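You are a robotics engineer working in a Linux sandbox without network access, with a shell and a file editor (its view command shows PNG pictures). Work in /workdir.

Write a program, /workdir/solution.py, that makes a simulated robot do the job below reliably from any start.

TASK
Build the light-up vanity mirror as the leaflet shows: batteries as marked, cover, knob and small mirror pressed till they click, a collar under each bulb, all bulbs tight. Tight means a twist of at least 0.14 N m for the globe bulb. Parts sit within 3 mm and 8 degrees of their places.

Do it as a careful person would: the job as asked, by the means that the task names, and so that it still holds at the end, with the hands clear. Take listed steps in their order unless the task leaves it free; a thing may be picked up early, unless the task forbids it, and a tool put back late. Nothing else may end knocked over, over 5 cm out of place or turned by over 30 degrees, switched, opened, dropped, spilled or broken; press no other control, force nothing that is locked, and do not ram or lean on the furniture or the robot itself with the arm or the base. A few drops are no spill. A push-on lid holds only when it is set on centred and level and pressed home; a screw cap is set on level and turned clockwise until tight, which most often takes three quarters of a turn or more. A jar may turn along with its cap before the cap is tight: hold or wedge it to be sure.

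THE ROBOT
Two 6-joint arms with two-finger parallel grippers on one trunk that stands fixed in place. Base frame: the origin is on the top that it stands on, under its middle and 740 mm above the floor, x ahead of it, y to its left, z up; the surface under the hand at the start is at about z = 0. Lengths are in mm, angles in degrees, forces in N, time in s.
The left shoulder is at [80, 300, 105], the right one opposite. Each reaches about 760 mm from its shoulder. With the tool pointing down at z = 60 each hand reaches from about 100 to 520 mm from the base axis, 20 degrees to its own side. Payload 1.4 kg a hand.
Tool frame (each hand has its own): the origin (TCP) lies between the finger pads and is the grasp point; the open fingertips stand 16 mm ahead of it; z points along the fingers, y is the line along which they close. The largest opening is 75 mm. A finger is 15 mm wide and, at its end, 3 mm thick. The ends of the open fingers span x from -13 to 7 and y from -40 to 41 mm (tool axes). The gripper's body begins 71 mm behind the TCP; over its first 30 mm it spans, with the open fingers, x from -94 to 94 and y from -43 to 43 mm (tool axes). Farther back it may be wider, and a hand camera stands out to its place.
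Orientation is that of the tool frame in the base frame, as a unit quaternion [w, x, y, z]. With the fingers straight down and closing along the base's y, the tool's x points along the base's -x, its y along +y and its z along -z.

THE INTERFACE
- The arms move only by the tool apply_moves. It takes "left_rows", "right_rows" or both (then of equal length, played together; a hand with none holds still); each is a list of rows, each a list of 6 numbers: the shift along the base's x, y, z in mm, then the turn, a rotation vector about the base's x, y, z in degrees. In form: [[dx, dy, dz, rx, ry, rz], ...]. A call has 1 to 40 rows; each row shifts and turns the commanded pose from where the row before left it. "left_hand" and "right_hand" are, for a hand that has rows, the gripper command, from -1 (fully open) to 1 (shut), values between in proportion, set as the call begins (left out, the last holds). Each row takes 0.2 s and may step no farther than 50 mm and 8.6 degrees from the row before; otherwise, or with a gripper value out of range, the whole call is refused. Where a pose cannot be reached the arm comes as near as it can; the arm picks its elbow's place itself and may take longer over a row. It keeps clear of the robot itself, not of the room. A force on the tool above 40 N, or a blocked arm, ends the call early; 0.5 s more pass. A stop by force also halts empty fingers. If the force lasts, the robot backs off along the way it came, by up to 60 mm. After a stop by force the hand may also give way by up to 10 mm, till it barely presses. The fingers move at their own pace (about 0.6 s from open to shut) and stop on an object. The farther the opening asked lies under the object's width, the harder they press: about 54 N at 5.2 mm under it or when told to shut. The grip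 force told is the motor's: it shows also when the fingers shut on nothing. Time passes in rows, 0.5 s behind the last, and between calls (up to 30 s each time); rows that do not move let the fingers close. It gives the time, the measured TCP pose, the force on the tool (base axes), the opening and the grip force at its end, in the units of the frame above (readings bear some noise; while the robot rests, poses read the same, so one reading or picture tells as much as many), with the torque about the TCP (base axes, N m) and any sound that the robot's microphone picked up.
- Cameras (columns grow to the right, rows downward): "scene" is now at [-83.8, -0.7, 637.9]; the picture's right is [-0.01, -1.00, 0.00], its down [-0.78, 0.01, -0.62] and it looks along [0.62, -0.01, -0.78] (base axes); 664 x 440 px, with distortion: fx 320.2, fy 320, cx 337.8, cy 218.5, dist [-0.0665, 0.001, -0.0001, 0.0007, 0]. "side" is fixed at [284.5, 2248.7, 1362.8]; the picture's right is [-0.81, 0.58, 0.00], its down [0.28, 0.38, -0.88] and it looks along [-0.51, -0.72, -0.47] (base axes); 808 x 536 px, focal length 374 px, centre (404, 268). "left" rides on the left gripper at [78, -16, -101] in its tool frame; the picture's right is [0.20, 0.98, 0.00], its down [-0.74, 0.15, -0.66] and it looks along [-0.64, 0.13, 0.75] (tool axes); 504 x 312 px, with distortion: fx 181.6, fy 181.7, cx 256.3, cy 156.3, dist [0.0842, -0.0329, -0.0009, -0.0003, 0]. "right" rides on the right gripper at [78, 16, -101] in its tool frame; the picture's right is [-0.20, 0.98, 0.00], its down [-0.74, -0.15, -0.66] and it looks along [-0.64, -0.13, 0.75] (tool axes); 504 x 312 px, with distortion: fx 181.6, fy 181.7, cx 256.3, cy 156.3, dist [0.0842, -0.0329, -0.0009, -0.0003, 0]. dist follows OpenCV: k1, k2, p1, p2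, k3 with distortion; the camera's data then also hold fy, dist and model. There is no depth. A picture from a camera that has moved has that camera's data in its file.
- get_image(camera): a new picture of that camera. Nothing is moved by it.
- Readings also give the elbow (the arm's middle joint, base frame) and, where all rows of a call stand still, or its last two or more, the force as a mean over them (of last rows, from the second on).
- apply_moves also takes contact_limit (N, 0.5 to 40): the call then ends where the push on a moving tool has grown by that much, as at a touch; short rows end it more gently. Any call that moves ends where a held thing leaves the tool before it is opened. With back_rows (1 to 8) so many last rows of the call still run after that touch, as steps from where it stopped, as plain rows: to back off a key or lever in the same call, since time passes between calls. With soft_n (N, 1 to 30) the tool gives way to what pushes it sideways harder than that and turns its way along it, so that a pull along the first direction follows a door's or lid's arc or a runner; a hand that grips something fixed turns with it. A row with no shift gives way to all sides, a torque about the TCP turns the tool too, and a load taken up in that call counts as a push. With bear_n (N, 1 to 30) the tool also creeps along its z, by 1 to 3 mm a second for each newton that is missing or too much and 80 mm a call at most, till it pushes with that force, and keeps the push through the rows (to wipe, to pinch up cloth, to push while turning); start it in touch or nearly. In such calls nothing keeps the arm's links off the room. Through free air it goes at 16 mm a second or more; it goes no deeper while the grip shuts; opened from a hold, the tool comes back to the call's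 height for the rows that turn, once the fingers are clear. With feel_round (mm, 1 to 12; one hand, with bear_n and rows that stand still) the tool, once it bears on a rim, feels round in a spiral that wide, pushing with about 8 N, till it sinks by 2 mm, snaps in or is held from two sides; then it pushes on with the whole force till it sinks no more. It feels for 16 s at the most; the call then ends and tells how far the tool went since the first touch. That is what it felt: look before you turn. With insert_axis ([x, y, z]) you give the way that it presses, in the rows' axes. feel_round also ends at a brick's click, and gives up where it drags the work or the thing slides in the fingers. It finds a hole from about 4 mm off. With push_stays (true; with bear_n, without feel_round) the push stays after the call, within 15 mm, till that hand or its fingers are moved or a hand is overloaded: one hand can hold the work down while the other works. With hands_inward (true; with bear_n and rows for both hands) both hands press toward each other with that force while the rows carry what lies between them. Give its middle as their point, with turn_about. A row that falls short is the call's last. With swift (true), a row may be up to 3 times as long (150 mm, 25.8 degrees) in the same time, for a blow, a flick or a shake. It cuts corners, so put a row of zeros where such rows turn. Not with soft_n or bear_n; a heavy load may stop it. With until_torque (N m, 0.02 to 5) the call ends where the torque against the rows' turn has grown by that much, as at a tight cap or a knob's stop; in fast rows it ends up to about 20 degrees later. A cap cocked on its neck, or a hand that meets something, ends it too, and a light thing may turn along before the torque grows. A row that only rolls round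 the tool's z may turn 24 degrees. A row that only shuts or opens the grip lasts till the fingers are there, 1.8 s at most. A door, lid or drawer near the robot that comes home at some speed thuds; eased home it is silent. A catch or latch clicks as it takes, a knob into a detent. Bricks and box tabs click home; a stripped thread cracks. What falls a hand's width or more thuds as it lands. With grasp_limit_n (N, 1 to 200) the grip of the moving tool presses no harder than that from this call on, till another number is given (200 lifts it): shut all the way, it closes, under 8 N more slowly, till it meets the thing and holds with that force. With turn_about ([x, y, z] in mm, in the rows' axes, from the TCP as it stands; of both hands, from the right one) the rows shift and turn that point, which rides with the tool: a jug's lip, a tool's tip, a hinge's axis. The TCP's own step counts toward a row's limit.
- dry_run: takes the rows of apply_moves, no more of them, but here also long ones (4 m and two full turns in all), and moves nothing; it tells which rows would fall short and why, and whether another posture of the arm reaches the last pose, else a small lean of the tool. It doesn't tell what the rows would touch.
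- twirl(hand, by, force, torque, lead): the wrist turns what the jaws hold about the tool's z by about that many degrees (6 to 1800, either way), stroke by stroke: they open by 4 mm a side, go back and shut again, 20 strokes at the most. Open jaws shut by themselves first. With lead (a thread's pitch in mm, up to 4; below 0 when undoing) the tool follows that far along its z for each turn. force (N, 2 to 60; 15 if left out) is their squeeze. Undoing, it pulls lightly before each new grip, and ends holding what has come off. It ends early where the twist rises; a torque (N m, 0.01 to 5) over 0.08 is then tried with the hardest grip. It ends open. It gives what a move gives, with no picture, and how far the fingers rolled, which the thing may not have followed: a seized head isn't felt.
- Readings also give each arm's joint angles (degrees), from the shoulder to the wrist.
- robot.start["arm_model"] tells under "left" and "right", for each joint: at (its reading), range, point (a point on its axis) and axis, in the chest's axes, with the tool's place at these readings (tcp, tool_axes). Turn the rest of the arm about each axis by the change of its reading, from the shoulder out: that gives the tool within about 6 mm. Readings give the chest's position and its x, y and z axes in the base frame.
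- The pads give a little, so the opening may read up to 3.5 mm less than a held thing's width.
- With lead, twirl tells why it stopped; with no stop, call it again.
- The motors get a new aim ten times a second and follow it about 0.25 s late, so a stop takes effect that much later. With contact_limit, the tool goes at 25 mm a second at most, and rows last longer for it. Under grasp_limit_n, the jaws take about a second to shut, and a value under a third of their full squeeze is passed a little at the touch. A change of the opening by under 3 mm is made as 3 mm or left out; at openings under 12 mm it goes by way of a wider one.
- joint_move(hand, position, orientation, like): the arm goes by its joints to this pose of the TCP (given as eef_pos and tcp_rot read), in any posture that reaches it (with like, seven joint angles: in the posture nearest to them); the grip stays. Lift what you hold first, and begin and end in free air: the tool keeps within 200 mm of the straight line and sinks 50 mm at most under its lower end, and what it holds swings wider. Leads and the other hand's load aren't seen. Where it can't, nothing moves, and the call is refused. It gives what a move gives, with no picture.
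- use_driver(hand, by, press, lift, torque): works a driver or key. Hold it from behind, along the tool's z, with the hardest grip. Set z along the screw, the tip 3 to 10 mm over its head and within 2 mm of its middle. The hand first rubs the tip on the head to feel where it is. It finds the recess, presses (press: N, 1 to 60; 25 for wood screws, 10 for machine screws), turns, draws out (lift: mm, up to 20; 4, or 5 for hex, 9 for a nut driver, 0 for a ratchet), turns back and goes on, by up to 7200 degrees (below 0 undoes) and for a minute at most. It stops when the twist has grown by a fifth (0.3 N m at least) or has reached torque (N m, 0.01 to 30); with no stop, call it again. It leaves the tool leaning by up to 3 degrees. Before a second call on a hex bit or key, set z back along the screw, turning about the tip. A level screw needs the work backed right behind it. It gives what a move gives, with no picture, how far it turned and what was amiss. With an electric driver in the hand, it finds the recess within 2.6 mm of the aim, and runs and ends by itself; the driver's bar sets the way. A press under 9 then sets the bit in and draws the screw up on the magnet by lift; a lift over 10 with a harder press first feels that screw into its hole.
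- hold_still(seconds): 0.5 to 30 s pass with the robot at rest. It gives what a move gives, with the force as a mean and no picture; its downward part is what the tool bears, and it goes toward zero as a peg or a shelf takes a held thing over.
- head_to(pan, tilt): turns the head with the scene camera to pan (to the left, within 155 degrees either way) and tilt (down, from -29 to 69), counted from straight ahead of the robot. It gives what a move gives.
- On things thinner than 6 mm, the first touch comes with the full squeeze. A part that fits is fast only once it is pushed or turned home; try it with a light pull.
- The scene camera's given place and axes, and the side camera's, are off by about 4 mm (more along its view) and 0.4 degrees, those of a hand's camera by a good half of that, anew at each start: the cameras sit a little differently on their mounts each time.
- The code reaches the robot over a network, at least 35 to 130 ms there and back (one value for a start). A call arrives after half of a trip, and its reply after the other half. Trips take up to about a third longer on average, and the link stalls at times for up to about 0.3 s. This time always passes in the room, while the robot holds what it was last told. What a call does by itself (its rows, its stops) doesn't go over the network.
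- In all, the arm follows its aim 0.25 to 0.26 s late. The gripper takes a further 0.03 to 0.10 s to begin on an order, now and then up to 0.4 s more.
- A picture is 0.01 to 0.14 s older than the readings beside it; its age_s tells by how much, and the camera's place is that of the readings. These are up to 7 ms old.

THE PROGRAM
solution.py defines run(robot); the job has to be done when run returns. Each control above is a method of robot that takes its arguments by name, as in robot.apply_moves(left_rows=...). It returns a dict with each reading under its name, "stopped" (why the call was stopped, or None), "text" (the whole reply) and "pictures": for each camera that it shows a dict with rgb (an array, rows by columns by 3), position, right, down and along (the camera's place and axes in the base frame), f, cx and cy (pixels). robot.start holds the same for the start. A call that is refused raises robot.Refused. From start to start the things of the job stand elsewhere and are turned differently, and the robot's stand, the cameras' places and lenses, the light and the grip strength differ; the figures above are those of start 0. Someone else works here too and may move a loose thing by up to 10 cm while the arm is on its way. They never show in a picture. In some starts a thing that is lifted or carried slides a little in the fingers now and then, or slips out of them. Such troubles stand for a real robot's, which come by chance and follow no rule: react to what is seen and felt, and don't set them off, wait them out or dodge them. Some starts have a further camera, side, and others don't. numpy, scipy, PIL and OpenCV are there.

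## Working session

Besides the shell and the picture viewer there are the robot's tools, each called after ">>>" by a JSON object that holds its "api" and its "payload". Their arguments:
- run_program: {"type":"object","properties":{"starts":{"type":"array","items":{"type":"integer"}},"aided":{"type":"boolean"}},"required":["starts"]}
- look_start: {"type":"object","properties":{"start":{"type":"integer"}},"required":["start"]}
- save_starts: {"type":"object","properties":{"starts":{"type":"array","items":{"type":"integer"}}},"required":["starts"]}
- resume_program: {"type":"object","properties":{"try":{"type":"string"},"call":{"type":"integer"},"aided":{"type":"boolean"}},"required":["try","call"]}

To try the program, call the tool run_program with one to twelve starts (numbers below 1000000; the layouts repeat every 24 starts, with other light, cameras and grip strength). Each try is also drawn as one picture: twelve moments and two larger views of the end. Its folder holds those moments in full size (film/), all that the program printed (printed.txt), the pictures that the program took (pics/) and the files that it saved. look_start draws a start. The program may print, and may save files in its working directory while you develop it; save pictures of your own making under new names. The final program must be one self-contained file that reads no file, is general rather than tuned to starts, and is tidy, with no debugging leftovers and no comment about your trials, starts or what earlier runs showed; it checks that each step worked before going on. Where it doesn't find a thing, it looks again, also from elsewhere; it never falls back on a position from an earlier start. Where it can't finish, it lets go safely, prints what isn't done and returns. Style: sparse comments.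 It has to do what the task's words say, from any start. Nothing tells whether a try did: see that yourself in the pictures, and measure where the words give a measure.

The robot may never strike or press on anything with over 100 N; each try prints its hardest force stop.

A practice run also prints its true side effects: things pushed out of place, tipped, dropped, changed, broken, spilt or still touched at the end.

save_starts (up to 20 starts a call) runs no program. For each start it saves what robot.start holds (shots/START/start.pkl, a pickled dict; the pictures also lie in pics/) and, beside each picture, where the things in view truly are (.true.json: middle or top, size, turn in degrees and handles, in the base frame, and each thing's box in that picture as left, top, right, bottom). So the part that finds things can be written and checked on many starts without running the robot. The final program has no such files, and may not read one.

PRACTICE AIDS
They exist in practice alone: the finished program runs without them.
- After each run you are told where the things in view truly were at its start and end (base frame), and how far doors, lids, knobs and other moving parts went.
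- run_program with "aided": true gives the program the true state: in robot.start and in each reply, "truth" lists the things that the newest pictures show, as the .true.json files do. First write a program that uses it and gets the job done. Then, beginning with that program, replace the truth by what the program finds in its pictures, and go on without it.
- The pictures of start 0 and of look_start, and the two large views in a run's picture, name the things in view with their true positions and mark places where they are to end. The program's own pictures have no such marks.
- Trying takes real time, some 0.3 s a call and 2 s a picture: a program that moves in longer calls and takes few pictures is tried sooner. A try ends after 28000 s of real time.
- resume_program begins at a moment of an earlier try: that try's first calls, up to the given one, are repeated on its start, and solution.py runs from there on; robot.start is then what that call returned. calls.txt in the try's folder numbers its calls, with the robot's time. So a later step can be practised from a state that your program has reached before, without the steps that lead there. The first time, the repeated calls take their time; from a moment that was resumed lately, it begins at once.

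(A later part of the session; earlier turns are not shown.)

```bash
cd /workdir; cat src/e_parts.py src/e_pfind.py src/f_find.py
```

```text
# ------------------------------------------------------------------- parts

DOWN = pose(R=np.diag([-1, 1, -1]))


def ring_of(radius, ball, count):
    return np.c_[radius * circle(count), np.full(count, ball)]


def spots(xs, ys, z):
    return np.array(list(itertools.product(xs, ys, [z])), float)


class Part:
    """A loose part. T is its pose in the room, or in the tool while it is held."""
    turns = np.arange(0, 360, 15)
    tilts = np.array([0, 10, -10, 20, -20, 30, -30, 38, -38, 45, -45])
    grip, count, rings, yaws = 45, 1, (), (0,)

    def __init__(self, T):
        self.T, self.holder, self.fitted, self.views = T, None, False, []

    def solids(self, T=None):
        T = self.T if T is None else T
        return [Solid(T @ s.T, s.half, s.pad, profile=s.profile) for s in self.shape]

    def outline(self, T, eye):
        solids, rows = self.solids(T), []
        for solid in solids:
            p, tangents, outward = solid.outline(eye)
            ray = p + unit(eye - p) * np.arange(-12, 46, 4)[:, None, None]
            clear = np.all([(s.distance(ray) > -.5).all(0) for s in solids if s is not solid] + [p[:, 0] < np.inf], 0)
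            rows.append((p[clear], tangents[clear], outward[clear]))
        out, axis = circle(24) @ solids[0].T[:3, :3].T, solids[0].T[:3, 2]
        for radius, height in self.rings:
            p = T[:3, 3] + radius * out + height * axis
            ray = p + unit(eye - p) * np.arange(3, 40, 4)[:, None, None]
            clear = np.all([(s.distance(ray) > .6).all(0) for s in solids], 0)
            rows.append((p[clear], np.cross(out, axis)[clear], unit(out + axis * np.sign(height))[clear]))
        return tuple(map(np.vstack, zip(*rows)))

    def spheres(self, tool):
        return carried(tool @ self.T if self.holder else self.T, self.balls)

    def alike(self):
        """The turns that leave the part looking the same."""
        return turn(Z, self.turns)

    def pinches(self, spins, tilts, places=(0,), leans=(0,)):
        spin, tilt, place, lean = np.array(list(itertools.product(spins, tilts, places, leans)), float).T
        height = 2.8 - self.half + 6 * np.cos(np.radians(tilt)) + 5 * abs(np.sin(np.radians(tilt)))
        G = (pose(np.outer(place, X)) @ turn(X, lean) @ turn(Z, spin) @ pose(np.outer(height, Z))
             @ turn(Y, tilt) @ DOWN @ pose((-2, 0, -10)))
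        return G, .012 * tilt ** 2 + .03 * lean ** 2 + .4 * abs(place)

    def grasps(self):
        """Tool poses in the part's axes, and what each costs."""
        return self.pinches(self.turns, self.tilts)


class Battery(Part):
    """Lies along x, with the plus end ahead."""
    name, width, half, seat, lodge, rim = 'battery', 14, 7, 37, 41, 49
    count, yaws = 3, range(0, 360, 15)
    shape, rings = [lathed((7, -24.6), (7, 23.8), T=turn(Y, 90))], [(7, -24.6), (7, 11), (7, 23.8)]
    balls = beads((-19, 0, 0), (19, 0, 0), 7, 6)
    marks = [('blue', .7, spots((-19, -11, -3, 5), (-2, 2), 3)), ('gold', .3, spots((16, 20), (-2, 2), 3)),
             ('blue', -.5, spots((-18, -6, 6, 20), (-13, 13), 0)), ('blue', -.3, spots((-33, 20), (0,), 0))]

    def alike(self):
        return turn(X, [0, 10, -10, 20, -20, 30, -30])

    def grasps(self):
        return self.pinches((0, 180), self.tilts, leans=(0, 10, -10, 20, -20, 30, -30))


class Cover(Part):
    name, width, half, seat, lodge, rim = 'cover', 30, 10, 40, 43, 53
    turns = np.array([0, 180])
    yaws, shape = range(0, 180, 5), [Solid(pose(), (97.3, 13.8, 9), 1)]
    balls = np.vstack([beads((-89, y, 0), (89, y, 0), 10, 14) for y in (5, -5)])
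    marks = [('pink', 1, spots(np.linspace(-92, 92, 9), (-8, 8), 8)),
             ('pink', -.8, spots(np.linspace(-80, 80, 5), (-29, 29), 2)), ('pink', -.2, spots((-110, 110), (0,), 2))]

    def grasps(self):
        return self.pinches(self.turns, self.tilts, (0, 15, -15, 35, -35, 60, -60, 85, -85))


class Knob(Part):
    name, width, half, seat, lodge, rim = 'knob', 26, 8, 39, 41, 48
    shape, balls = [lathed((12.4, -8), (12.4, 8))], ring_of(5, 8, 6)
    marks = [('gold', 1, np.vstack([8 * circle(8), 3 * circle(3)]) + 4 * Z), ('gold', -.9, 22 * circle(12))]


class Mirror(Part):
    name, width, half, seat, lodge, rim = 'small mirror', 56, 7, 40, 42, 49
    shape, balls, rings = [lathed((28, -7), (28, 5.8), (24.5, 7))], ring_of(21, 7, 14), [(24.5, 7)]
    marks = [('pink', 1.3, 26.8 * circle(20) + 5 * Z), ('pink', -1, 15 * circle(8) + 7 * Z),
             ('pink', -.7, 38 * circle(12))]


class Collar(Part):
    name, width, half, seat, lodge, rim = 'collar', 44, 9, 39, 39, 59
    count, shape, balls, rings = 6, [lathed((20.8, -9), (21.8, -4), (21.8, 2), (18.7, 9))], ring_of(13, 9, 10), [(11.4, 9), (18.7, 9)]
    marks = [('gold', 1, 17.5 * circle(14) + 7 * Z), ('gold', -.6, 32 * circle(12))]


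class Bulb(Part):
    """The origin is the globe's middle, and the thread points down its z."""
    name, width, half, seat, lodge, rim = 'bulb', 40, 20, 78, 85, 96
    count = 6
    shape = [Solid(pose(), (0, 0, 0), 20), lathed((13.2, -27.5), (13.2, -14)), lathed((6.9, -43), (6.9, -27.5))]
    balls = np.array([[0, 0, 0, 20], [0, 0, -20, 12], [0, 0, -33, 7], [0, 0, -39, 7.]])
    marks = [('white', 1, np.vstack([9 * circle(6), [(0, 0, 9), (0, 0, -9), (0, 0, -22)]]))]

    def grasps(self):
        spin, tilt = np.array(list(itertools.product(self.turns, range(-110, 111, 5))), float).T
        return turn(Z, spin) @ turn(Y, tilt) @ DOWN @ pose((0, 0, -4)), 0 * tilt


KINDS = (Battery, Cover, Mirror, Collar, Knob, Bulb)


# ------------------------------------------------------------ finding parts

def sharpness(view, centres):
    sight = view.T[:3, 3] - centres
    return np.minimum(2, (300 / norm(sight, axis=-1)) ** 2) * np.clip(unit(sight)[..., 2], .05, 1)


def pooled(views, centres, measure):
    """The mean over the views of a score, each weighted by how well it shows the spot."""
    total, weights = np.zeros(len(centres)), np.full(len(centres), .06)
    for view in views:
        weight = sharpness(view, centres)
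        uv = view.project(centres)
        some = (weight > .12) & (uv > -30).all(1) & (uv < np.add(view.depth.shape[::-1], 30)).all(1)
        if some.any():
            score, share = measure(view, some)
            weight = weight[some] * np.clip(2 * share - .7, 0, 1)
            total[some] += weight * score
            weights[some] += weight
    return total / weights


def colour_scores(marks, T, views):
    def measure(view, some):
        score, share = 0, 1
        for colour, weight, points in marks:
            p = apply(T[some], points)
            uv = view.project(p)
            seen = view.shows(p, uv)
            score = score + weight * (sample(view.map(colour), uv) * seen).sum(1) / (seen.sum(1) + 1e-6)
            share = np.minimum(share, seen.mean(1) + .2 * (weight < 0))
        return score, share
    return pooled(views, T[:, :3, 3], measure)


def slope_scores(view, p, outward):
    """How well the picture's slopes run across the outlines p."""
    uv = view.project(p)
    n = unit(view.project(p + outward) - uv)
    g, seen = sample(view.map('slope'), uv), view.shows(p, uv)
    across = (abs((g * n).sum(-1)) - abs(g[..., 0] * n[..., 1] - g[..., 1] * n[..., 0])) / (norm(g, axis=-1) + .015)
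    return (across * seen).sum(-1) / (seen.sum(-1) + 1e-6), seen.mean(-1)


def globe_scores(centres, views):
    def measure(view, some):
        sight = unit(centres[some] - view.T[:3, 3])[:, None]
        u = unit(np.cross(sight, [1, .1, 0]))
        out = circle(18)[:, :1] * u + circle(18)[:, 1:2] * np.cross(sight, u)
        return slope_scores(view, centres[some, None] + 20 * out, out)
    return pooled(views, centres, measure)


def peaks(scores, centres, apart, count, least):
    scores, found = scores.copy(), []
    while len(found) < count and len(scores) and scores.max() > least:
        found.append(scores.argmax())
        scores[norm(centres[:, :2] - centres[found[-1], :2], axis=1) < apart] = -9
    return found


def neck_pose(centre, views, floor):
    """The likeliest way for a bulb's neck to point from a globe at centre."""
    drops = [d for d in (-3, 16, 30, 43, 65) if abs(centre[2] - floor - max(20, 7 + 46 * np.sin(np.radians(d)))) < 11]
    ways = [(yaw, 90 - drop) for yaw in range(0, 360, 10) for drop in drops or [16]]
    if centre[2] - floor > 40:
        ways.append((0, 0))
    T = np.array([pose(centre) @ turn(Z, yaw) @ turn(Y, tilt) for yaw, tilt in ways])
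    stations = np.array([(-19, 12), (-23, 12), (-27, 12), (-33, 6.8), (-37, 6.8), (-41, 6.8)])

    def measure(view, some):
        axis, sight = T[some, :3, 2], unit(centre - view.T[:3, 3])
        side = unit(np.cross(axis, sight))[:, None]
        out = np.concatenate([side * s + 0 * stations[:, :1] for s in (1, -1)], 1)
        p = centre + np.tile(axis[:, None] * stations[:, :1], (1, 2, 1)) + out * np.tile(stations[:, 1:], (2, 1))
        open_air = norm(np.cross(p - centre, sight), axis=-1) > 22
        each, seen = slope_scores(view, p[..., None, :], out[..., None, :])
        return (each * open_air + .25 * ~open_air).mean(1), seen.mean(1)

    score = (pooled(views, T[:, :3, 3], measure)
             + .4 * colour_scores([('white', 1, spots((-6, 0, 6), (-6, 6), -24))], T, views))
    return T[score.argmax()]


def fit_part(part, T, views, mean, spread, reaches):
    """Fit the outline to the views; gives the pose and the share of the outline that is found."""
    information = np.diag(np.r_[np.power(spread, -2.), 10])
    for reach in reaches:
        data = []
        for view in views:
            p, tangents, outward = part.outline(T, view.T[:3, 3])
            found, n, strength, shown = view.edges(p, tangents, outward, 'tones', 0, reach)
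            good = strength > .022
            data.append((view, apply(inv(T), p[good]), found[good], n[good], shown.sum()))

        def residuals(x):
            S = moved(T, x[:6])
            return np.concatenate([((v.project(apply(S, p)) - found) * n).sum(1) + x[6] for v, p, found, n, _ in data])

        x, told, r = solve_pose(residuals, 7, information, np.r_[gap(mean, T), 0], reach / 4, 2)
        T = moved(T, x[:6])
    return T, (abs(r) < .7).sum() / (sum(d[4] for d in data) + 8)


def best_views(part, T, views, count):
    rim = apply(T, part.balls[:, :3])
    worth = [sharpness(v, T[:3, 3]) * v.shows(np.vstack([rim + 9 * d for d in (X, -X, Y, -Y)])).mean() ** 2 for v in views]
    return [views[i] for i in np.argsort(worth)[::-1][:count] if worth[i] > .08]

    def floor(self, points):
        return support(self.board, self.frame(), points)

    def settle(self, part, T, views, reaches):
        """Fit a resting part, trusting its support as far as that is level."""
        floors = self.floor(apply(T, part.balls[:, :3]) + 6 * circle(4)[:, None])
        level = np.ptp(floors) == 0
        if isinstance(part, Bulb):
            return fit_part(part, T, views, T, (9, 9, 5, 12, 12, 12), reaches)
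        height = floors.mean() + part.half
        mean = pose((*T[:2, 3], height)) @ turn(Z, heading(T[:3, 0]))
        return fit_part(part, T, views, mean, (9, 9, 1.5, 1.5, 1.5, 9) if level else (9, 9, 4, 10, 10, 9), reaches)

    def candidates(self, kind, cells, views):
        rest = pose(cells + np.outer(self.floor(cells) + kind.half, Z))
        if kind is Bulb:
            holes = [p + 57 * Z for p in apply(self.board, [(*xy, 0) for xy in RACK_HOLES])
                     if norm(cells - p, axis=1).min() < 15]
            p = np.vstack([rest[:, :3, 3], rest[:, :3, 3] + 13 * Z, *holes])
            p = p[colour_scores([('white', 1, 8 * circle(3))], pose(p), views) > .5]
            score = globe_scores(p, views)
            return [neck_pose(p[i], views, min(BOARD_TOP, self.floor(p[i]))) for i in peaks(score, p, 25, 12, .2)]
        if len(kind.yaws) > 1:
            middle = [(kind.marks[0][0], 1, np.array([(0, 0, kind.half / 2)]))]
            rest = rest[colour_scores(middle, rest, views) > .4]
            rest = rest[::1 + len(rest) // 1500]
            rest = (rest[:, None] @ turn(Z, kind.yaws)).reshape(-1, 4, 4)
        else:
            colour, _, points = kind.marks[0]
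            rest = rest[colour_scores([(colour, 1, points[::4])], rest, views) > .15]
        score = colour_scores(kind.marks, rest, views)
        return [rest[i] for i in peaks(score, rest[:, :3, 3], 14, 2 * kind.count + 3, .25)]

    def detect(self, cells, views, kinds=KINDS):
        """All loose parts that the views show near the cells, best first."""
        fine = (cells[:, None] * [1, 1, 0] + spots(*[np.arange(-10.5, 11, 4.2)] * 2, 0)).reshape(-1, 3)
        fixed = [s for s in self.solids(None, [p for p in self.parts if not p.fitted]) if not s.floor]
        found = []
        for kind in kinds:
            for T in self.candidates(kind, fine, views):
                part = kind(T)
                part.views = best_views(part, T, views, 4)
                if part.views:
                    part.T, share = self.settle(part, T, part.views, (3, 2, 2))
                    part.score = share * min(1, colour_scores(kind.marks, part.T[None], views)[0] + .25)
                    if all(s.distance(part.T[:3, 3]) > part.half - 4 for s in fixed):
                        found.append(part)
        kept = []
        for part in sorted(found, key=lambda p: -p.score):
            if clearance(part.spheres(None), [s for p in kept for s in p.solids()], False) > -5:
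                kept.append(part)
        return kept
```

```bash
cd /workdir; cat src/f_bench.py src/g_plan.py
```

```text
# ------------------------------------- the bench: what is where, and getting about

class Bench:
    """Tracks the frame and the arms' errors in one Kalman filter, and plans free moves."""

    def __init__(self, robot):
        self.robot, self.random = robot, np.random.default_rng(0)
        n = len(ERROR_MEAN)
        self.x = np.r_[ERROR_MEAN, ERROR_MEAN, 0, 0, 0]
        self.P = np.diag(np.r_[ERROR_SD, ERROR_SD, 0, 0, 0] ** 2)
        self.slots = {'left': np.arange(n), 'right': np.arange(n, 2 * n)}
        self.arms = [Arm(robot, 'left', self.x[:n]), Arm(robot, 'right', self.x[n:2 * n])]
        self.board, self.surveyed, self.parts = None, False, []

    def frame(self, x=None):
        x = self.x[-3:] if x is None else x
        return pose((x[0], x[1], 0)) @ turn(Z, x[2])

    def doubt(self, shift, spin):
        self.P[-3:, -3:] += np.diag([shift, shift, spin]) ** 2

    def other(self, arm):
        return self.arms[arm is self.arms[0]]

    def arm_solids(self, arm, a):
        return [Solid(pose(ball[:3]), (0, 0, 0), ball[3]) for ball in body_balls(arm, a, np.array([[-10, 0, -80, 115.]]))]

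    def solids(self, arm, without=()):
        solids = [Solid(pose((-10, 0, 300)), (60, 300))]
        for a in self.arms:
            solids += [Solid(a.base() @ pose((5, 0, 70)), (52, 70)), Solid(a.base(), (38, 102, 18))]
        if arm:
            solids += self.arm_solids(self.other(arm), self.other(arm).angles())
        if self.board is None:
            return solids + [Solid(pose(), (900, 1500, 125)), Solid(pose((1000, 0, 0)), (490, 1500, 280))]
        solids += board_solids(self.board) + frame_solids(self.frame())
        if arm and not self.surveyed:
            solids.append(Solid(pose(), (900, 1500, 90)))
        return solids + [s for part in self.parts if part not in without and not part.holder
                         for s in part.solids()]

    def hand(self, arm, opening=None):
        balls = hand_balls(arm, arm.opening if opening is None else opening)
        return np.vstack([balls, carried(arm.held.T, arm.held.balls)]) if arm.held else balls

    def room(self, arm, a, hand=None, solids=None):
        hand = self.hand(arm) if hand is None else hand
        return clearance(body_balls(arm, a, hand), self.solids(arm) if solids is None else solids)

    def route(self, arm, start, goal, hand):
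        solids = self.solids(arm)
        ends = self.room(arm, np.array([start, goal]), hand, solids)
        up = lambda a, k: np.clip(a + k * np.array([0, -1, -.2, .2, 0, 0]), LOW + 4, HIGH - 4)
        folded = lambda a: np.r_[a[0], HOME[1:4], a[4:]]
        vias = [[]] + [via for k in (4, 9, 16, 26) for via in
                       ([up(start, k)], [up(goal, k)], [up(start, k), up(goal, k)],
                        [up((start + goal) / 2, k)], [up(start, k), folded(goal)],
                        [folded(start), up(goal, k)])]
        vias += [[up(start, 9), folded(start), folded(goal), up(goal, 9)]]
        vias += [[up(start, 5), np.clip((start + goal) / 2 + self.random.normal(0, 25, 6), LOW + 4, HIGH - 4),
                  up(goal, 5)] for _ in range(40)]
        corners = [np.array([start, *via, goal]) for via in vias]
        best = (-np.inf, None)
        for c in sorted(corners, key=lambda c: norm(np.diff(c, axis=0) * [1, 1, 1, .6, .5, .4], axis=1).sum()):
            path = np.vstack([np.linspace(a, b, int(abs(b - a).max() / 2.5) + 2)[1:] for a, b in zip(c, c[1:])])
            way = np.cumsum(norm(np.diff(forward(np.vstack([start, path]))[:, :3, 3], axis=0), axis=1))
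            need = np.minimum(26, np.minimum(ends[0] + .25 * way, ends[1] + .25 * (way[-1] - way)))
            spare = (self.room(arm, path, hand, solids) - need).min()
            if spare > -3:
                return path
            if spare > best[0]:
                best = (spare, path)
        if best[0] < -14:
            raise Trouble('no free way')
        return best[1]

    def travel(self, arm, goal, rest=1):
        if not arm.glide(self.route(arm, arm.angles(), goal, self.hand(arm)), rest=rest):
            raise Trouble('stopped on the way')

    def park(self, arm):
        if abs(arm.angles() - arm.home).max() > 4:
            self.travel(arm, arm.home, 0)

    def lookouts(self, arm, target, distance, tilt, count=2500):
        """Joint angles from which the camera sees the target above the fingertips."""
        draw = lambda a, b: self.random.uniform(a, b, count)
        T = (pose(target) @ turn(Z, draw(0, 360)) @ turn(Y, 180 - tilt * np.sqrt(draw(0, 1)))
             @ turn(Z, draw(0, 360)) @ pose(np.outer(draw(*distance), -Z))
             @ turn(X, draw(-28, -14)) @ turn(Y, draw(-22, 22)))
        a = arm.solve(T @ inv(arm.mount()))
        keep = arm.margin(a) > 4
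        return a[keep], T[keep]

    def best_lookout(self, arm, a, cost):
        a = a[np.argsort(cost + .1 * norm((a - arm.angles()) * [1, 1, 1, .6, .5, .4], axis=1))]
        for some in np.array_split(a, len(a) // 100 + 1):
            free = self.room(arm, some) > 28
            if free.any():
                return some[free][0]
        return None

    def face(self, arm, target, distance, tilt=60):
        self.park(self.other(arm))
        a, T = self.lookouts(arm, target, distance, tilt)
        a = self.best_lookout(arm, a, angle(T[:, :3, 3] - target, Z)) if len(a) else None
        if a is not None:
            self.travel(arm, a)
        return a is not None

    def blank(self, arm, rgb=None):
        view = View(arm, np.zeros((*arm.size, 3)) if rgb is None else rgb, arm.camera(arm.state(), arm.errors))
        view.block(carried(arm.tool(), group) for group in hand_groups(arm, arm.opening))
        return view

    def snap(self, arm):
        view = self.blank(arm, self.robot.get_image(camera=arm.name)['pictures'][arm.name]['rgb'])
        for a in self.arms:
            balls = body_balls(a, a.angles(), np.array([[-20, 0, -75, 95.]]))
            view.block([balls[:3], balls[3:8]] + ([] if a is arm else [balls[8:]]))
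        return view

    def look(self, arm):
        view = self.snap(arm)
        self.register(view)
        return view

    def register(self, view):
        """Correct the filter by the frame's edges, if the view shows enough of them."""
        arm, frame = view.arm, self.frame()
        slots = np.r_[self.slots[arm.name], np.arange(len(self.x) - 3, len(self.x))]
        self.P[slots[:6], slots[:6]] += .012 ** 2
        self.doubt(.05, .02)
        seen_as = lambda x: frame @ inv(self.frame(x[-3:])) @ arm.camera(view.state, x[:-3])
        view.T = guess = seen_as(self.x[slots])
        view.local = None
        H = np.zeros((6, len(self.x)))
        H[:, slots] = np.array([gap(seen_as(self.x[slots] + .01 * e), guess) for e in np.eye(len(slots))]).T / .01
        S = H @ self.P @ H.T + np.diag([.3] * 3 + [.07] * 3) ** 2
        probes = apply(frame, PROBES)
        shown = view.shows(probes)
        if shown.sum() < 25:
            return False
        depth = view.depth.copy()
        view.block(part.spheres(arm.tool()) for part in self.parts if part.holder in (None, arm))
        steps = self.random.multivariate_normal(np.zeros(6), S, 12)
        blur = np.mean([norm(view.project(probes[shown], moved(guess, s)) - view.project(probes[shown]), axis=1)
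                        for s in steps])
        if blur > 4:
            view.T = moved(guess, self.search(view, probes, S))
        told, good, total = fit_frame(view, frame, guess, S, (5, 3, 2, 2) if blur > 1.5 else (3, 2, 2))
        step, view.depth = gap(view.T, guess), depth
        view.quality = good, total, step @ np.linalg.solve(S, step)
        if good < max(20, .4 * total) or view.quality[2] > 45:
            view.T = guess
            return False
        gain = self.P @ H.T @ np.linalg.inv(S)
        self.x += gain @ step
        self.P -= gain @ (S - np.linalg.inv(np.linalg.inv(S) + told / 2)) @ gain.T
        self.P = (self.P + self.P.T) / 2
        view.local = inv(frame) @ view.T
        view.T = self.frame() @ view.local
        return True

    def search(self, view, probes, S):
        """A rough camera correction, by ever narrower random draws."""
        mean, spread = np.zeros(6), S * 1.5
        for blur, count in ((3, 2500), (2, 1000), (1.5, 600), (1, 600)):
            steps = self.random.multivariate_normal(mean, spread, count)
            T = pose(view.T[:3, 3] + steps[:, :3], turn(steps[:, 3:], 1)[:, :3, :3] @ view.T[:3, :3])
            score = probe_scores(view, apply(inv(T), probes), blur)
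            top = steps[np.argsort(-score)[:14]]
            mean, spread = top[0], np.cov(top.T) * .6 + spread * .03
        return mean

    def find_frame(self, view):
        """Look for the frame anywhere on the table."""
        spots = np.array(list(itertools.product(range(150, 560, 12), range(-800, 800, 12), range(-30, 31, 10))))
        spots = spots[view.shows(spots * [1, 1, 0])]
        frames = pose(spots * [1, 1, 0]) @ turn(Z, spots[:, 2])
        score = np.concatenate([probe_scores(view, apply(inv(view.T) @ T, PROBES), 2.5)
                                for T in np.array_split(frames, len(frames) // 2000 + 1)]) if len(spots) else []
        x, P = self.x.copy(), self.P.copy()
        for _ in range(3):
            if not len(spots) or score.max() < .3:
                break
            best = spots[score.argmax()]
            self.x[-3:], self.P[-3:], self.P[:, -3:] = best, 0, 0
            self.doubt(25, 5)
            if self.register(view) and view.quality[0] > max(70, .55 * view.quality[1]):
                return True
            self.x[:], self.P = x, P.copy()
            score[norm(spots[:, :2] - best[:2], axis=1) < 40] = 0
        return False

    def balance(self, view):
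        points = apply(self.frame(), PROBES[PROBE_TONES > 0])
        colours = sample(view.rgb, view.project(points[view.shows(points)]))
        view.arm.white = np.percentile(colours, 65, axis=0).astype(np.float32)
        view.maps = {}

    def gauge(self, arm, rgb):
        """Place the camera on the hand by the outline of the open fingers."""
        slots, view = self.slots[arm.name][23:29], View(arm, rgb, arm.mount())
        points, tangents, outward = finger_edges(arm.opening)
        information, shift = np.diag(ERROR_SD[23:29] ** -2), np.zeros(6)
        for reach in (6, 4, 3, 2):
            found, n, strength, _ = view.edges(points, tangents, outward, 'light', 1, reach)
            residuals = lambda x: ((view.project(points, moved(view.T, x)) - found) * n).sum(1)[strength > .025]
            x, told, r = solve_pose(residuals, 6, information, -shift, reach / 5, 3)
            shift, view.T = shift + x, moved(view.T, x)
        if (abs(r) < .4).sum() > 35:
            self.x[slots] = shift
            self.P[np.ix_(slots, slots)] = np.linalg.inv(information + told / 2)

    def calibrate(self):
        for arm in self.arms:
            self.gauge(arm, self.robot.start['pictures'][arm.name]['rgb'])
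            arm.glide(np.linspace(arm.angles(), arm.angles() - [0, 12, 0, 0, 0, 0], 4)[1:])
            arm.glide(np.linspace(arm.angles(), arm.home, 20)[1:], **{f'{arm.name}_hand': .9})
        for y, x in ((150, 280), (450, 280), (-200, 280), (-500, 280), (0, 200), (300, 380), (650, 250),
                     (-300, 380), (100, 400), (-700, 250)):
            arm = self.arms[y < 0]
            if self.face(arm, np.array([x, y, 0.]), (380, 460), 45) and self.find_frame(view := self.snap(arm)):
                break
            self.park(arm)
        else:
            raise Trouble('the mirror frame is not to be seen')
        self.board, views = self.frame(), [view]
        for arm in (arm, self.other(arm)):
            self.park(self.other(arm))
            taken = np.zeros((0, 6))
            for k in range(9):
                middle = apply(self.frame(), [(-30, 0, 30)])[0]
                a, T = self.lookouts(arm, middle, (340, 520) if k < 2 else (220, 420), 58, 6000)
                novelty = norm((a[:, None] - taken) * [1, 1, 1, 1, 1, .6], axis=2).min(1, initial=90)
                a = self.best_lookout(arm, a, .025 * angle(T[:, :3, 3] - middle, Z) ** 2 - novelty) if len(a) else None
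                if a is None:
                    continue
                self.travel(arm, a)
                view = self.snap(arm)
                if self.register(view):
                    self.balance(view)
                    views.append(view)
                    self.board = self.frame()
                taken = np.vstack([taken, a])
                if sum(v.arm is arm for v in views) >= 6:
                    break
        return views

    def cells(self, on_frame=False):
        cells = apply(self.board, spots(range(-320, 281, 25), range(-525, 526, 25), 20))
        free = clearance(np.c_[cells + 40 * Z, 0 * cells[:, 0]][:, None], self.solids(None, self.parts)) > 0
        return cells[free & (cells[:, 0] > 0) & (on_frame | (frame_solids(self.frame())[0].distance(cells) > 0))]

    def survey(self, cells):
        """Pictures that show each of the cells from two or more places."""
        need, views = np.full(len(cells), 1.5), []

        def worth(T):
            sight = T[..., None, :3, 3] - cells
            far = norm(sight, axis=-1)
            hidden = np.any([board_solids(self.board)[1].distance(cells + k * sight) < 10 for k in (.15, .35, .6)], 0)
            return np.minimum(1, (330 / far) ** 2 * (sight[..., 2] / far) ** 1.5) * ~hidden

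        for arm in sorted(self.arms, key=lambda a: abs(a.angles() - a.home).max() < 4):
            own = cells[:, 1] * arm.foot[1, 3] > 0
            if not own.any():
                continue
            self.park(self.other(arm))
            targets = self.random.choice(cells[own], 70)
            a, T = map(np.concatenate, zip(*(self.lookouts(arm, t, (230, 380), 60, 150) for t in targets)))
            keep = self.random.permutation(len(a))[:500]
            keep = keep[self.room(arm, a[keep]) > 40]
            a, T = a[keep], T[keep]
            blank = self.blank(arm)
            p = apply(inv(T), cells)
            gives = worth(T) * blank.shows(apply(blank.T, p.reshape(-1, 3)).reshape(p.shape))
            gives *= gives > .15
            for _ in range(8):
                gain = np.minimum(gives, need)[:, own].sum(1)
                if not len(gain) or gain.max() < 9:
                    break
                best = (gain - .05 * norm(a - arm.angles(), axis=1)).argmax()
                self.travel(arm, a[best])
                views.append(self.look(arm))
                need = np.maximum(0, need - gives[best] * views[-1].shows(cells))
                gives[norm(T[:, :3, 3] - T[best, :3, 3], axis=1) < 70] = 0
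        self.surveyed = True
        return views


# ---------------------------------------------------------- choosing a grasp

def spread_for(part):
    return min(75, part.width + 20)


def away(T, height):
    """Tool poses raised within the plane between the fingers."""
    y = T[..., :3, 1]
    return pose(height * unit(Z - y[..., 2:] * y)) @ T


class Planner(Bench):
    def rate(self, arm, part, T, opening, rise, strict=True):
        """The cost of putting the tool at each pose from above; infinite where it can't."""
        cost = np.full(len(T), np.inf)
        a, above = arm.solve(T), arm.solve(away(T, rise))
        margin = np.minimum(arm.margin(a), arm.margin(above))
        ok = (margin > 2.5) & (T[:, 2, 2] < -.45)
        if not ok.any():
            return cost
        other = self.other(arm)
        solids = self.solids(None, [part]) + self.arm_solids(other, other.home)
        near = [s for s in solids if s.distance(T[ok][:, :3, 3]).min() < 330]
        floors, things = [s for s in near if s.floor], [s for s in near if not s.floor]
        hand = hand_balls(arm, opening)
        low, high = body_balls(arm, a[ok], hand), body_balls(arm, above[ok], hand)
        fingers = np.arange(2 * len(FINGER)) + low.shape[1] - len(hand)
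        room = np.minimum(clearance(low, things, table=False), clearance(high, things, table=False))
        body = clearance(np.delete(low, fingers, 1), floors + things)
        tips = clearance(low[:, fingers], floors)
        penalty = (40 * np.exp(-room / 2.5) + 40 * np.exp(-body / 5) + 30 * np.exp(-margin[ok] / 5)
                   + .008 * angle(T[ok][:, :3, 2], -Z) ** 2 + .02 * abs(a[ok][:, 5]))
        cost[ok] = np.where((room > (1 if strict else -4)) & (body > 3) & (tips > .5), penalty, np.inf)
        return cost

    def outlook(self, arm, T):
        """A cost for seeing little of the frame from these tool poses."""
        p = apply(inv(T @ arm.mount()) @ self.frame(), PROBES[::3])
        x, y = p[..., 0] / p[..., 2], p[..., 1] / p[..., 2]
        seen = (p[..., 2] > 30) & (abs(x) < 1.25) & (abs(y) < .8) & ((y < -.2) | (abs(x) > .55))
        return 25 * np.exp(-seen.sum(-1) / 12)

    def carry_plan(self, arm, part, start, goals, fitting):
        """The cheapest grasp to take the part at start and set it at one of the goals."""
        G, first = part.grasps()
        first = first + self.rate(arm, part, start @ G, spread_for(part), 30)
        best, known = (np.inf, None, None), {}
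        for i in np.argsort(first):
            if first[i] >= best[0]:
                break
            T = goals @ G[i]
            keys = [t.round(2).tobytes() for t in T + 1e-7]
            if any(key not in known for key in keys):
                cost = self.rate(arm, part, T, part.width + 8, 22)
                known.update(zip(keys, cost + (self.outlook(arm, T) if fitting else 0)))
            cost = first[i] + np.array([known[key] for key in keys])
            if cost.min() < best[0]:
                best = (cost.min(), G[i], goals[cost.argmin()])
        return best
```

```bash
cd /workdir; cat src/h_hands.py dev/x2.py dev/x4.py dev/x5.py dev/fake.py dev/lib.py dev/show.py
```

```text
# ------------------------------------------------------- taking and setting down

class Handler(Planner):
    def grip(self, arm, opening, force=200):
        arm.send([arm.command], grasp_limit_n=force, **{f'{arm.name}_hand': 1 - opening / 37.5})

    def resync(self, arm):
        """After a stop the commanded pose is unknown; a joint move sets it anew."""
        command = arm.read.copy()
        T = arm.foot @ forward(command)
        quaternion = np.roll(Rotation.from_matrix(T[:3, :3]).as_quat(), 1)
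        arm.take(self.robot.joint_move(hand=arm.name, position=T[:3, 3].tolist(), orientation=quaternion.tolist()))
        arm.command = command

    def go(self, arm, T, step=14, **options):
        path = arm.straight(T)
        if arm.margin(path).min() < -3:
            raise Trouble('out of reach')
        if not arm.glide(path, step, rest=1, **options):
            raise Trouble('stopped: ' + str(arm.reply['stopped']))

    def above(self, arm, T, height, lift=away):
        """Joint angles as near to this height over T as the arm reaches."""
        a = arm.solve(np.array([lift(T, h) for h in np.linspace(height, 10, 16)]))
        if not (arm.margin(a) > 1).any():
            raise Trouble('out of reach')
        return a[arm.margin(a) > 1][0]

    def refit(self, part, views, reaches):
        part.T, share = self.settle(part, part.T, views, reaches)
        return share

    def weigh(self, arm, view):
        """Fit where the held part sits in the hand."""
        part, near = arm.held, copy.copy(view)
        near.T = arm.mount()
        part.raw, share = fit_part(part, part.raw, [near], part.guess, (2.5, 1.5, 2, 2, 5, 2), (5, 3, 2, 2))
        part.T = pose(part.deeper * unit(part.raw[:3, 3] - near.T[:3, 3])) @ part.raw
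        return share

    def pinch(self, arm, part, T):
        """Shut on the part, and not on the rails that it may lie between."""
        for _ in range(5):
            self.go(arm, T, 8)
            self.grip(arm, 0, 8)
            extra = arm.opening - part.width
            if -.07 * part.width < extra < 3:
                return self.grip(arm, 0, part.grip)
            self.grip(arm, spread_for(part))
            T = pose((*T[:2, 3], arm.tool()[2, 3] + (1.5 if extra > 0 else -2.5)), T[:3, :3])
        raise Trouble('no hold on the ' + part.name)

    def pick(self, arm, part, G):
        self.park(self.other(arm))
        self.travel(arm, self.above(arm, part.T @ G, 85))
        self.grip(arm, spread_for(part))
        views = [self.look(arm)]
        self.refit(part, views, (6, 3, 2))
        self.go(arm, away(part.T @ G, 28))
        views.append(self.look(arm))
        self.refit(part, views, (4, 2, 2))
        self.pinch(arm, part, part.T @ G)
        part.T = inv(arm.tool()) @ part.T
        part.T[1, 3] = 0
        part.guess, part.raw, part.deeper, part.holder, arm.held = part.T, part.T, 0, arm, part
        self.go(arm, arm.tool(self.above(arm, arm.tool(), 35, raised)))
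        self.weigh(arm, self.look(arm))

    def sight(self, arm):
        """Look at the frame and the held part, and note how far off the arm's own idea is."""
        view = self.look(arm)
        arm.fix = view.T @ inv(arm.tool() @ arm.mount())
        if arm.held:
            self.weigh(arm, view)
        return view

    def seen(self, arm):
        """The held part's pose in the frame's axes."""
        return inv(self.frame()) @ arm.fix @ arm.tool() @ arm.held.T

    def tool_for(self, arm, wanted):
        return inv(arm.fix) @ self.frame() @ wanted @ inv(arm.held.T)

    def insert(self, arm, goal):
        """Lower the held part over its seat, trying round about until it passes the rim."""
        part = arm.held
        top, low = raised(goal, part.rim - part.seat), max(part.lodge - 1, part.rim - 8)
        grid = spots(*[np.arange(-3.5, 3.6, .5)] * 2, 0)
        near = np.exp(-(norm(grid[:, None] - grid, axis=2) / 1.3) ** 4)
        belief = np.exp(-.5 * (norm(grid, axis=1) / 1.2) ** 2)
        self.travel(arm, self.above(arm, self.frame() @ top @ inv(part.T), 18, raised))
        self.sight(arm)
        for attempt in range(12):
            aim = pose(grid[(near @ belief).argmax()]) @ top
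            for k in range(4):
                self.go(arm, self.tool_for(arm, raised(aim, 4 + 2 * (k % 2))), 6)
                if attempt == k == 0:
                    self.sight(arm)
                if norm(gap(self.seen(arm), aim)[:2]) < .9:
                    break
            self.go(arm, self.tool_for(arm, raised(aim, low - part.rim)), 2.5)
            if self.seen(arm)[2, 3] < (part.rim + low) / 2:
                return True
            view = self.sight(arm)
            drop = -unit(self.frame() @ self.seen(arm)[:, 3] - view.T[:, 3])[2]
            part.deeper += np.clip((self.seen(arm)[2, 3] - part.rim) / drop, -4, 4)
            self.weigh(arm, view)
            belief *= 1 - .8 * np.exp(-(norm(grid[:, :2] - gap(self.seen(arm), top)[:2], axis=1) / 1.1) ** 4)
            self.go(arm, raised(arm.tool(), 4), 4)
        return False

    def bear(self, arm, forces):
        """Push down with each of the forces in turn, from where the tool is."""
        a = arm.angles()
        return arm.send([arm.aim(a, 0, -force * Z) for force in forces])

    def release(self, arm):
        part = arm.held
        self.grip(arm, min(75, arm.opening + 9))
        part.T, part.holder, arm.held = arm.tool() @ part.T, None, None
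        self.go(arm, arm.tool(self.above(arm, arm.tool(), 35)), 8)

import pickle, traceback, time, os
LOG=open('log.txt','w')
def log(*a):
    with np.printoptions(precision=1,suppress=True,linewidth=200): print(*a,file=LOG,flush=True)
def dumpviews(B,views,extra={}):
    out=[dict(h=v.arm.name,rgb=v.raw,state=v.state,opening=v.opening,T=v.T,local=v.local,quality=v.quality,depth=v.depth.astype(np.uint16),truth=v.truth,tag=getattr(v,'tag',''),held=v.held,mount=v.mount,frame=v.frame,fits=v.fits) for v in views]
    pickle.dump(dict(views=out,x=B.x,P=B.P,board=B.board,white=[a.white for a in B.arms],lens=[a.lens for a in B.arms],mount=[a.given_mount for a in B.arms],**extra),open('log.pkl','wb'))
class Spy:
    def __init__(s,robot): s.r=robot; s.n=0; s.last=None; s.start=robot.start; s.Refused=robot.Refused; s.tag=''; s.verbose=False
    def __getattr__(s,k):
        f=getattr(s.r,k)
        def g(*a,**kw):
            r=s.last=f(*a,**kw); s.n+=1
            odd={x:r[x] for x in r if x not in s.start and x not in ('truth','taken') and 'joints allow' not in x and 'mean force' not in x}
            if 'grasp_limit_n' in kw and s.verbose: log('     grip',[(r[h+'_opening'],r[h+'_grasp_force']) for h in ('left','right') if h+'_rows' in kw])
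            if r.get('stopped') or odd: log('   call',s.n,k,r.get('stopped'),odd)
            return r
        return g
def spy(B):
    ALL=[]; sn=B.snap; R=B.robot
    def snap(arm):
        v=sn(arm); v.raw=R.last['pictures'][arm.name]['rgb']; v.truth=R.last.get('truth'); v.tag=R.tag; v.held=arm.held and arm.held.name; v.mount=arm.mount(); v.frame=B.frame(); v.fits=[]; ALL.append(v); return v
    B.snap=snap
    fp=globals()['fit_part']
    def fit(part,T,views,*a):
        r=fp(part,T,views,*a)
        if views: views[-1].fits.append((type(part).__name__,inv(views[-1].T)@r[0],r[1]))
        return r
    globals()['fit_part']=fit
    return ALL
def save_state(B,name):
    st=dict(n=B.robot.n,start={k:v for k,v in B.robot.start.items()},x=B.x,P=B.P,board=B.board,
      arms=[dict(white=a.white,command=a.command) for a in B.arms],
      parts=[(type(p).__name__,{k:v for k,v in p.__dict__.items() if k not in('views','holder')},p.holder and p.holder.name) for p in B.parts])
    pickle.dump(st,open(name+'.state','wb')); log('STATE',name,'call',B.robot.n)
def load_state(cls,robot,path):
    st=pickle.load(open(path,'rb')); R=Spy(robot); now=robot.start; R.start=st['start']; R.n=st['n']; B=cls(R)
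    B.x[:]=st['x']; B.P=st['P']; B.board=st['board']; B.surveyed=True
    for a,d in zip(B.arms,st['arms']):
        a.__dict__.update(d)
        if 'left_eef_pos' in now: a.take(now)
    for k,d,h in st['parts']:
        p=globals()[k](d['T']); p.__dict__.update(d); B.parts.append(p)
        if h: p.holder=B.arms[h=='right']; p.holder.held=p
    return B
TN={'globe bulb':'Bulb','dimmer knob':'Knob','battery':'Battery','magnifying mirror':'Mirror','battery cover':'Cover','bulb collar':'Collar'}
FRT={0:(345,70),3:(345,70),7:(345,70),10:(345,70),16:(345,70),19:(345,70),20:(345,70),21:(345,70),1:(295,220),8:(295,220),2:(345,-230),13:(345,-230),4:(295,120),12:(295,120),5:(345,20),6:(345,170),9:(345,170),11:(345,170),15:(345,170),22:(345,170),14:(345,120),17:(295,320),18:(295,520),23:(295,520)}
def truth_near(truth,part,local,layout):
    c=[(np.array(t['centre'])-(*FRT[layout],0),t) for t in truth or [] if TN.get(t['name'])==type(part).__name__]
    if not c: return None
    c,t=min(c,key=lambda c:norm(c[0]-local)); return c,t['yaw'],t['tilt']
def six(T): return np.r_[T[:3,3],heading(T[:3,0]),angle(T[:3,2],Z)]
def run(robot):
    B=Handler(Spy(robot)); ALL=spy(B)
    try:
        V=B.calibrate(); cells=B.cells(); V+=B.survey(cells)
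        for v in V: v.T=B.frame()@v.local if v.local is not None else v.arm.camera(v.state,v.arm.errors)
        B.parts=[p for p in B.detect(cells,V) if p.score>.2]
        for a in B.arms: B.park(a)
        for a in B.arms: a.send([a.command])
        save_state(B,'s0')
        for p in B.parts: log(p.name,p.T[:3,3],p.score)
        log(B.robot.last['text'])
        r=B.robot.get_image(camera='scene'); log([ (t['name'],t.get('centre'),t.get('yaw')) for t in r['truth']] if isinstance(r['truth'],list) else r['truth'])
    except Exception: print(traceback.format_exc()[-600:])
    dumpviews(B,ALL)
def centre(p,T): return apply(T,[(0,0,-13 if isinstance(p,Bulb) else 0)])[0]
def trace(B,ALL,layout):
    go=B.go; sight=B.sight
    def g(arm,T,step=14,**k):
        go(arm,T,step,**k)
        if arm.held and step<7: log('     go',step,six(B.seen(arm)),arm.reply[arm.name+'_ft_force'])
    def s(arm):
        v=sight(arm); p=arm.held
        if p: log('     sight',centre(p,B.seen(arm)),truth_near(v.truth,p,B.seen(arm)[:3,3],layout),'%d/%d %.2f deeper %.1f tilt %.1f'%(*v.quality[:2],v.fits[-1][2],p.deeper,angle(B.seen(arm)[:3,2],Z)))
        return v
    B.go=g; B.sight=s
def run(robot):
    B=load_state(Handler,robot,'/workdir/runs/016_start5/s158.state'); ALL=spy(B); R=B.robot
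    L,Rt=B.arms;R.verbose=True; trace(B,ALL,5)
    def near(kind,xy): return min([p for p in B.parts if isinstance(p,kind)],key=lambda p:norm(p.T[:2,3]-xy))
    def job(part,xy,yaw,arm,forces):
        R.tag=part.name
        cost,G,g=B.carry_plan(arm,part,part.T,B.frame()@pose((*xy,part.seat))@turn(Z,yaw)@part.alike(),True); g=inv(B.frame())@g
        log('==',part.name,arm.name,cost,'tool tilt',angle((part.T@G)[:3,2],-Z),angle((g@G)[:3,2],-Z))
        B.pick(arm,part,G); log(' opening',arm.opening,'guess',gap(part.guess,inv(G)),'fit',gap(part.T,inv(G)))
        ok=B.insert(arm,g); log(' insert',ok)
        B.go(arm,B.tool_for(arm,pose((*B.seen(arm)[:2,3],part.lodge-3),g[:3,:3])),3)
        for f in forces:
            B.bear(arm,[f-2,f,f]); log(' push',f,six(B.seen(arm)),arm.reply[arm.name+'_ft_force'])
            if 'heard' in arm.reply: break
        B.sight(arm)
        if forces: B.bear(arm,[f*.5,0])
        if isinstance(part,Bulb): save_state(B,'bulb')
        B.release(arm); v=B.look(arm); log(' left at',truth_near(v.truth,part,g[:3,3],5),'frame',B.x[-3:],B.board[:2,3])
        part.fitted=True
    try:
        job(near(Cover,(0,0)),HOLDER,90,L,(8,15,22))
        B.grip(L,0); T=L.tool(); B.sight(L)
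        for dy in (0,60,-60):
            S=pose(apply(B.frame(),[(-100,32+dy,52+16)])[0],T[:3,:3]); B.go(L,raised(S,8)); B.go(L,raised(S,-3),3)
            for f in (5,10,15,20,25,30):
                B.bear(L,[f-2,f,f]); log(' tip push',dy,f,L.tool()[2,3],L.reply['left_ft_force'])
                if 'heard' in L.reply: break
            h='heard' in L.reply; B.bear(L,[f/2,0]); B.go(L,raised(S,8))
            if h: break
        B.go(L,raised(S,40)); v=B.look(L); log(truth_near(v.truth,near(Cover,(0,0)),np.array([-100,32,40]),5))
        job(near(Collar,(322,335)),(-45,138),0,L,())
        job(near(Collar,(213,-264)),(-45,-138),0,Rt,())
        job(near(Collar,(298,-284)),(26,-138),0,Rt,())
        b=Bulb(B.board@pose((-95,240,57))); B.parts.append(b)
        job(b,(-45,138),0,L,(3,6))
    except Exception: print(traceback.format_exc()[-600:])
    dumpviews(B,ALL)
# kinematic stand-in for the robot with a crude renderer (development only)
import pickle, json, copy
FR={0:(345,70),3:(345,70),7:(345,70),10:(345,70),16:(345,70),19:(345,70),20:(345,70),21:(345,70),1:(295,220),8:(295,220),2:(345,-230),13:(345,-230),4:(295,120),12:(295,120),5:(345,20),6:(345,170),9:(345,170),11:(345,170),15:(345,170),22:(345,170),14:(345,120),17:(295,320),18:(295,520),23:(295,520)}
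class Refused(Exception): pass
class Fake:
    Refused=Refused
    def __init__(s,seed,err=1):
        s.start=pickle.load(open(f'/workdir/shots/{seed%24}/start.pkl','rb')); s.rng=np.random.default_rng(seed)
        s.F=pose((*FR[seed%24],0)); s.clock=0; s.calls=0; s.pics=0; s.polys=[]
        s.A={h:Arm(s,h,ERROR_MEAN+err*ERROR_SD*s.rng.normal(size=len(ERROR_SD))*.8) for h in ('left','right')}
    def reply(s,stopped=None):
        r=dict(stopped=stopped,text='',clock=s.clock)
        for h,A in s.A.items():
            T=A.foot@forward(A.read); q=A.read*A.signs+[0,0,90,0,90,0]
            r.update({h+'_eef_pos':T[:3,3].round(1),h+'_tcp_rot':np.roll(Rotation.from_matrix(T[:3,:3]).as_quat(),1).round(3),h+'_joint angles':np.insert(q,2,0).round(1),h+'_opening':A.opening,h+'_grasp_force':0,h+'_ft_force':[0,0,0],h+'_wrist_torque':[0,0,0]})
        return r
    def apply_moves(s,**k):
        s.calls+=1
        for h,A in s.A.items():
            rows=k.get(h+'_rows')
            if rows is None: continue
            assert 1<=len(rows)<=40
            if h+'_hand' in k: assert -1<=k[h+'_hand']<=1; s.grip(A,(1-k[h+'_hand'])*37.5)
            for r in rows:
                r=np.array(r,float); assert norm(r[:3])<=50 and norm(r[3:])<=8.6,r
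                A.command=inverse(moved(forward(A.command),r)); assert np.isfinite(A.command).all()
                A.read=np.clip(A.read,A.command-FRICTION*.8,A.command+FRICTION*.8)
                s.step(A)
            s.clock+=.2*len(rows)+.6
        return s.reply()
    def grip(s,A,o): A.opening=o
    def step(s,A): pass
    def things(s): return []
    def get_image(s,camera):
        s.pics+=1; A=s.A[camera]; v=View(A,np.zeros((312,504,3),np.uint8),A.camera(A.state(),A.errors)); K=2
        im=np.full((312*K,504*K,3),(190,180,165),np.uint8)
        def poly(P,c):
            P=np.array(P,float); P=np.vstack([np.linspace(a,b,max(2,int(norm(a-b)/10))) for a,b in zip(P,np.roll(P,-1,0))])
            p=(P-v.T[:3,3])@v.T[:3,:3]
            if (p[:,2]<.45*norm(p,axis=1)).all() and norm(P[0]-P[len(P)//2])<300: return
            p[:,2]=np.maximum(p[:,2],norm(p[:,:2],axis=1)/1.64)
            cv2.fillPoly(im,[((v.image_of(p)*K+(K-1)/2)*16).round().astype(np.int32)],c,cv2.LINE_AA,4)
        rect=lambda x0,x1,y0,y1,z:apply(s.F,[(x0,y0,z),(x1,y0,z),(x1,y1,z),(x0,y1,z)])
        poly(rect(-145,355,-440,440,8),(115,110,112))
        for y in (240,-240): poly(rect(-121,101,y-18,y+18,29),(175,135,85))
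        poly(rect(-129.6,129.6,-168.6,168.6,29.3),(215,200,190)); poly(rect(-67.5,120.3,-107.6,107.6,32.3),(170,125,50)); poly(rect(-65.1,117.9,-105.2,105.2,32.3),(120,120,118))
        poly(rect(-106.6,-93.4,-60,125,31),(45,45,45))
        for x,y in BAYS: poly(rect(x-4,x+4,y-22,y-16,31),(200,70,50))
        for xy in SOCKETS: poly(apply(s.F,np.add((*xy,50),12*circle(20))),(210,195,185)); poly(apply(s.F,np.add((*xy,50),6.8*circle(20))),(40,35,30))
        for P,c in sorted(s.things(),key=lambda t:-norm(t[0].mean(0)-v.T[:3,3])):
            p=(P-v.T[:3,3])@v.T[:3,:3]
            if (p[:,2]>.53*norm(p,axis=1)).all(): cv2.fillConvexPoly(im,cv2.convexHull(((v.image_of(p)*K+(K-1)/2)*16).round().astype(np.int32)),c,cv2.LINE_AA,4)
        im=cv2.resize(im,(504,312),interpolation=cv2.INTER_AREA)
        v.block(carried(A.tool(),g-[0,0,0,1.5]) for g in hand_groups(A,A.opening))
        keep=s.held_mask(A,v) if hasattr(s,'held_mask') else False
        im[(v.depth<1000)&(v.depth>0)&~keep]=50
        return dict(pictures={camera:dict(rgb=np.clip(im+s.rng.normal(0,2,im.shape),0,255).astype(np.uint8))})
import sys,time,pickle,glob,os
os.chdir('/workdir'); sys.path.insert(0,'dev')
_f=f'/tmp/all{os.getpid()}.py'; open(_f,'w').write(''.join(open(f).read() for f in sorted(glob.glob('src/[a-z]_*.py'))+['dev/fake.py']).replace('~keep','np.logical_not(keep)')); exec(compile(open(_f).read(),_f,'exec'))
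np.set_printoptions(precision=2,suppress=True,linewidth=220)
from mont import mont
def load(path):
    D=pickle.load(open(path+'/log.pkl','rb')); seed=int(path.split('start')[-1]); R=Fake(seed); B=Bench(R)
    B.x[:]=D['x'];B.P=D['P'];B.board=D['board']; V=[]
    for a,w,l,m in zip(B.arms,D['white'],D['lens'],D['mount']): a.white,a.lens,a.given_mount=w,l,m
    for d in D['views']:
        a=B.arms[d['h']=='right']; v=View(a,d['rgb'],d['T']); v.raw=d['rgb']; v.state=d['state']; v.opening=d['opening']; v.local=d['local']; v.quality=d['quality']; v.depth=d['depth'].astype(np.float32); v.truth=d['truth']; v.tag=d['tag']; v.fits=d.get('fits',[]); v.held=d.get('held'); v.mount=d.get('mount'); v.frame=d.get('frame'); V.append(v)
    B.W=B.board@inv(R.F)
    return D,B,V
def draw(v,pts=(),scale=1,mask=False,crop=None,text=''):
    im=v.raw.copy()
    if mask: im[v.depth<1000,2]=160
    im=cv2.resize(im,None,fx=scale,fy=scale,interpolation=cv2.INTER_CUBIC)
    for P,c in pts:
        for u in (v.project(P) if P.shape[-1]==3 else P).reshape(-1,2): cv2.circle(im,tuple((((u+.5)*scale-.5)*8).astype(int)),6,c,-1,cv2.LINE_AA,3)
    if crop is not None:
        u=(v.project(np.array(crop[0]))+.5)*scale; h=crop[1]; im=cv2.getRectSubPix(im,(2*h,2*h),(float(round(u[0]))+.5,float(round(u[1]))+.5))
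    if text: cv2.putText(im,text,(2,im.shape[0]-4),0,.4,(255,255,0))
    return im
def truths(V):
    out={}
    for v in V:
        for t in (v.truth['things'] if isinstance(v.truth,dict) else v.truth or []):
            if 'centre' in t: out.setdefault((t['name'],tuple(t['centre'])),t)
    return list(out.values())
NAMES={'globe bulb':'Bulb','dimmer knob':'Knob','battery':'Battery','magnifying mirror':'Mirror','battery cover':'Cover','bulb collar':'Collar'}
def centre(p,T=None):
    T=p.T if T is None else T
    return apply(T,[(0,0,-13 if isinstance(p,Bulb) else 0)])[0]
def compare(B,parts,T,verbose=False):
    T=[t for t in T if t['name'] in NAMES]; used=set(); rows=[]
    for p in parts:
        c=apply(inv(B.W),[centre(p)])[0]; m=[i for i,t in enumerate(T) if NAMES[t['name']]==type(p).__name__ and norm(c-t['centre'])<22]
        if m:
            t=T[m[0]]; used.add(m[0]); rows.append((p,t,c-t['centre']))
            if verbose: print('  ',type(p).__name__.ljust(8),'%.2f'%p.score,c-t['centre'],'yaw',t['yaw'],'%.0f'%heading(p.T[:3,2] if isinstance(p,Bulb) else p.T[:3,0]),'tilt',t['tilt'],'%.0f'%angle(p.T[:3,2],Z),len(p.views))
        else: rows.append((p,None,c))
    return rows,[t for i,t in enumerate(T) if i not in used]
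exec(open('dev/lib.py').read())
def fitcrop(v,scale=3,h=130,k=-1,outline=True):
    if not v.fits: return draw(v,[],1,crop=(v.T[:3,3]+v.T[:3,2]*100,h),text=v.tag)
    n,Tc,sh=v.fits[k]; p=globals()[n](v.T@Tc); P,t,o=p.outline(p.T,v.T[:3,3]); f,nn,st,shown=v.edges(P,t,o,'tones',0,2); r=((f-v.project(P))*nn).sum(1); g=st>.022
    return draw(v,[(P[g&(abs(r)<.7)],(0,255,0)),(P[g&(abs(r)>=.7)],(0,120,255)),(P[shown&~g],(255,0,0))] if outline else [],scale,crop=(centre(p),h),text=f'{V.index(v)} {n} {sh:.2f}')
if __name__=='__main__' and len(sys.argv)>1:
    D,B,V=load(sys.argv[1]); idx=eval(sys.argv[2]) if len(sys.argv)>2 else range(len(V)); kw=eval('dict('+(sys.argv[3] if len(sys.argv)>3 else '')+')'); cols=kw.pop('cols',5)
    mont([fitcrop(V[i],**kw) for i in idx],'v/a.png',cols,1)
```

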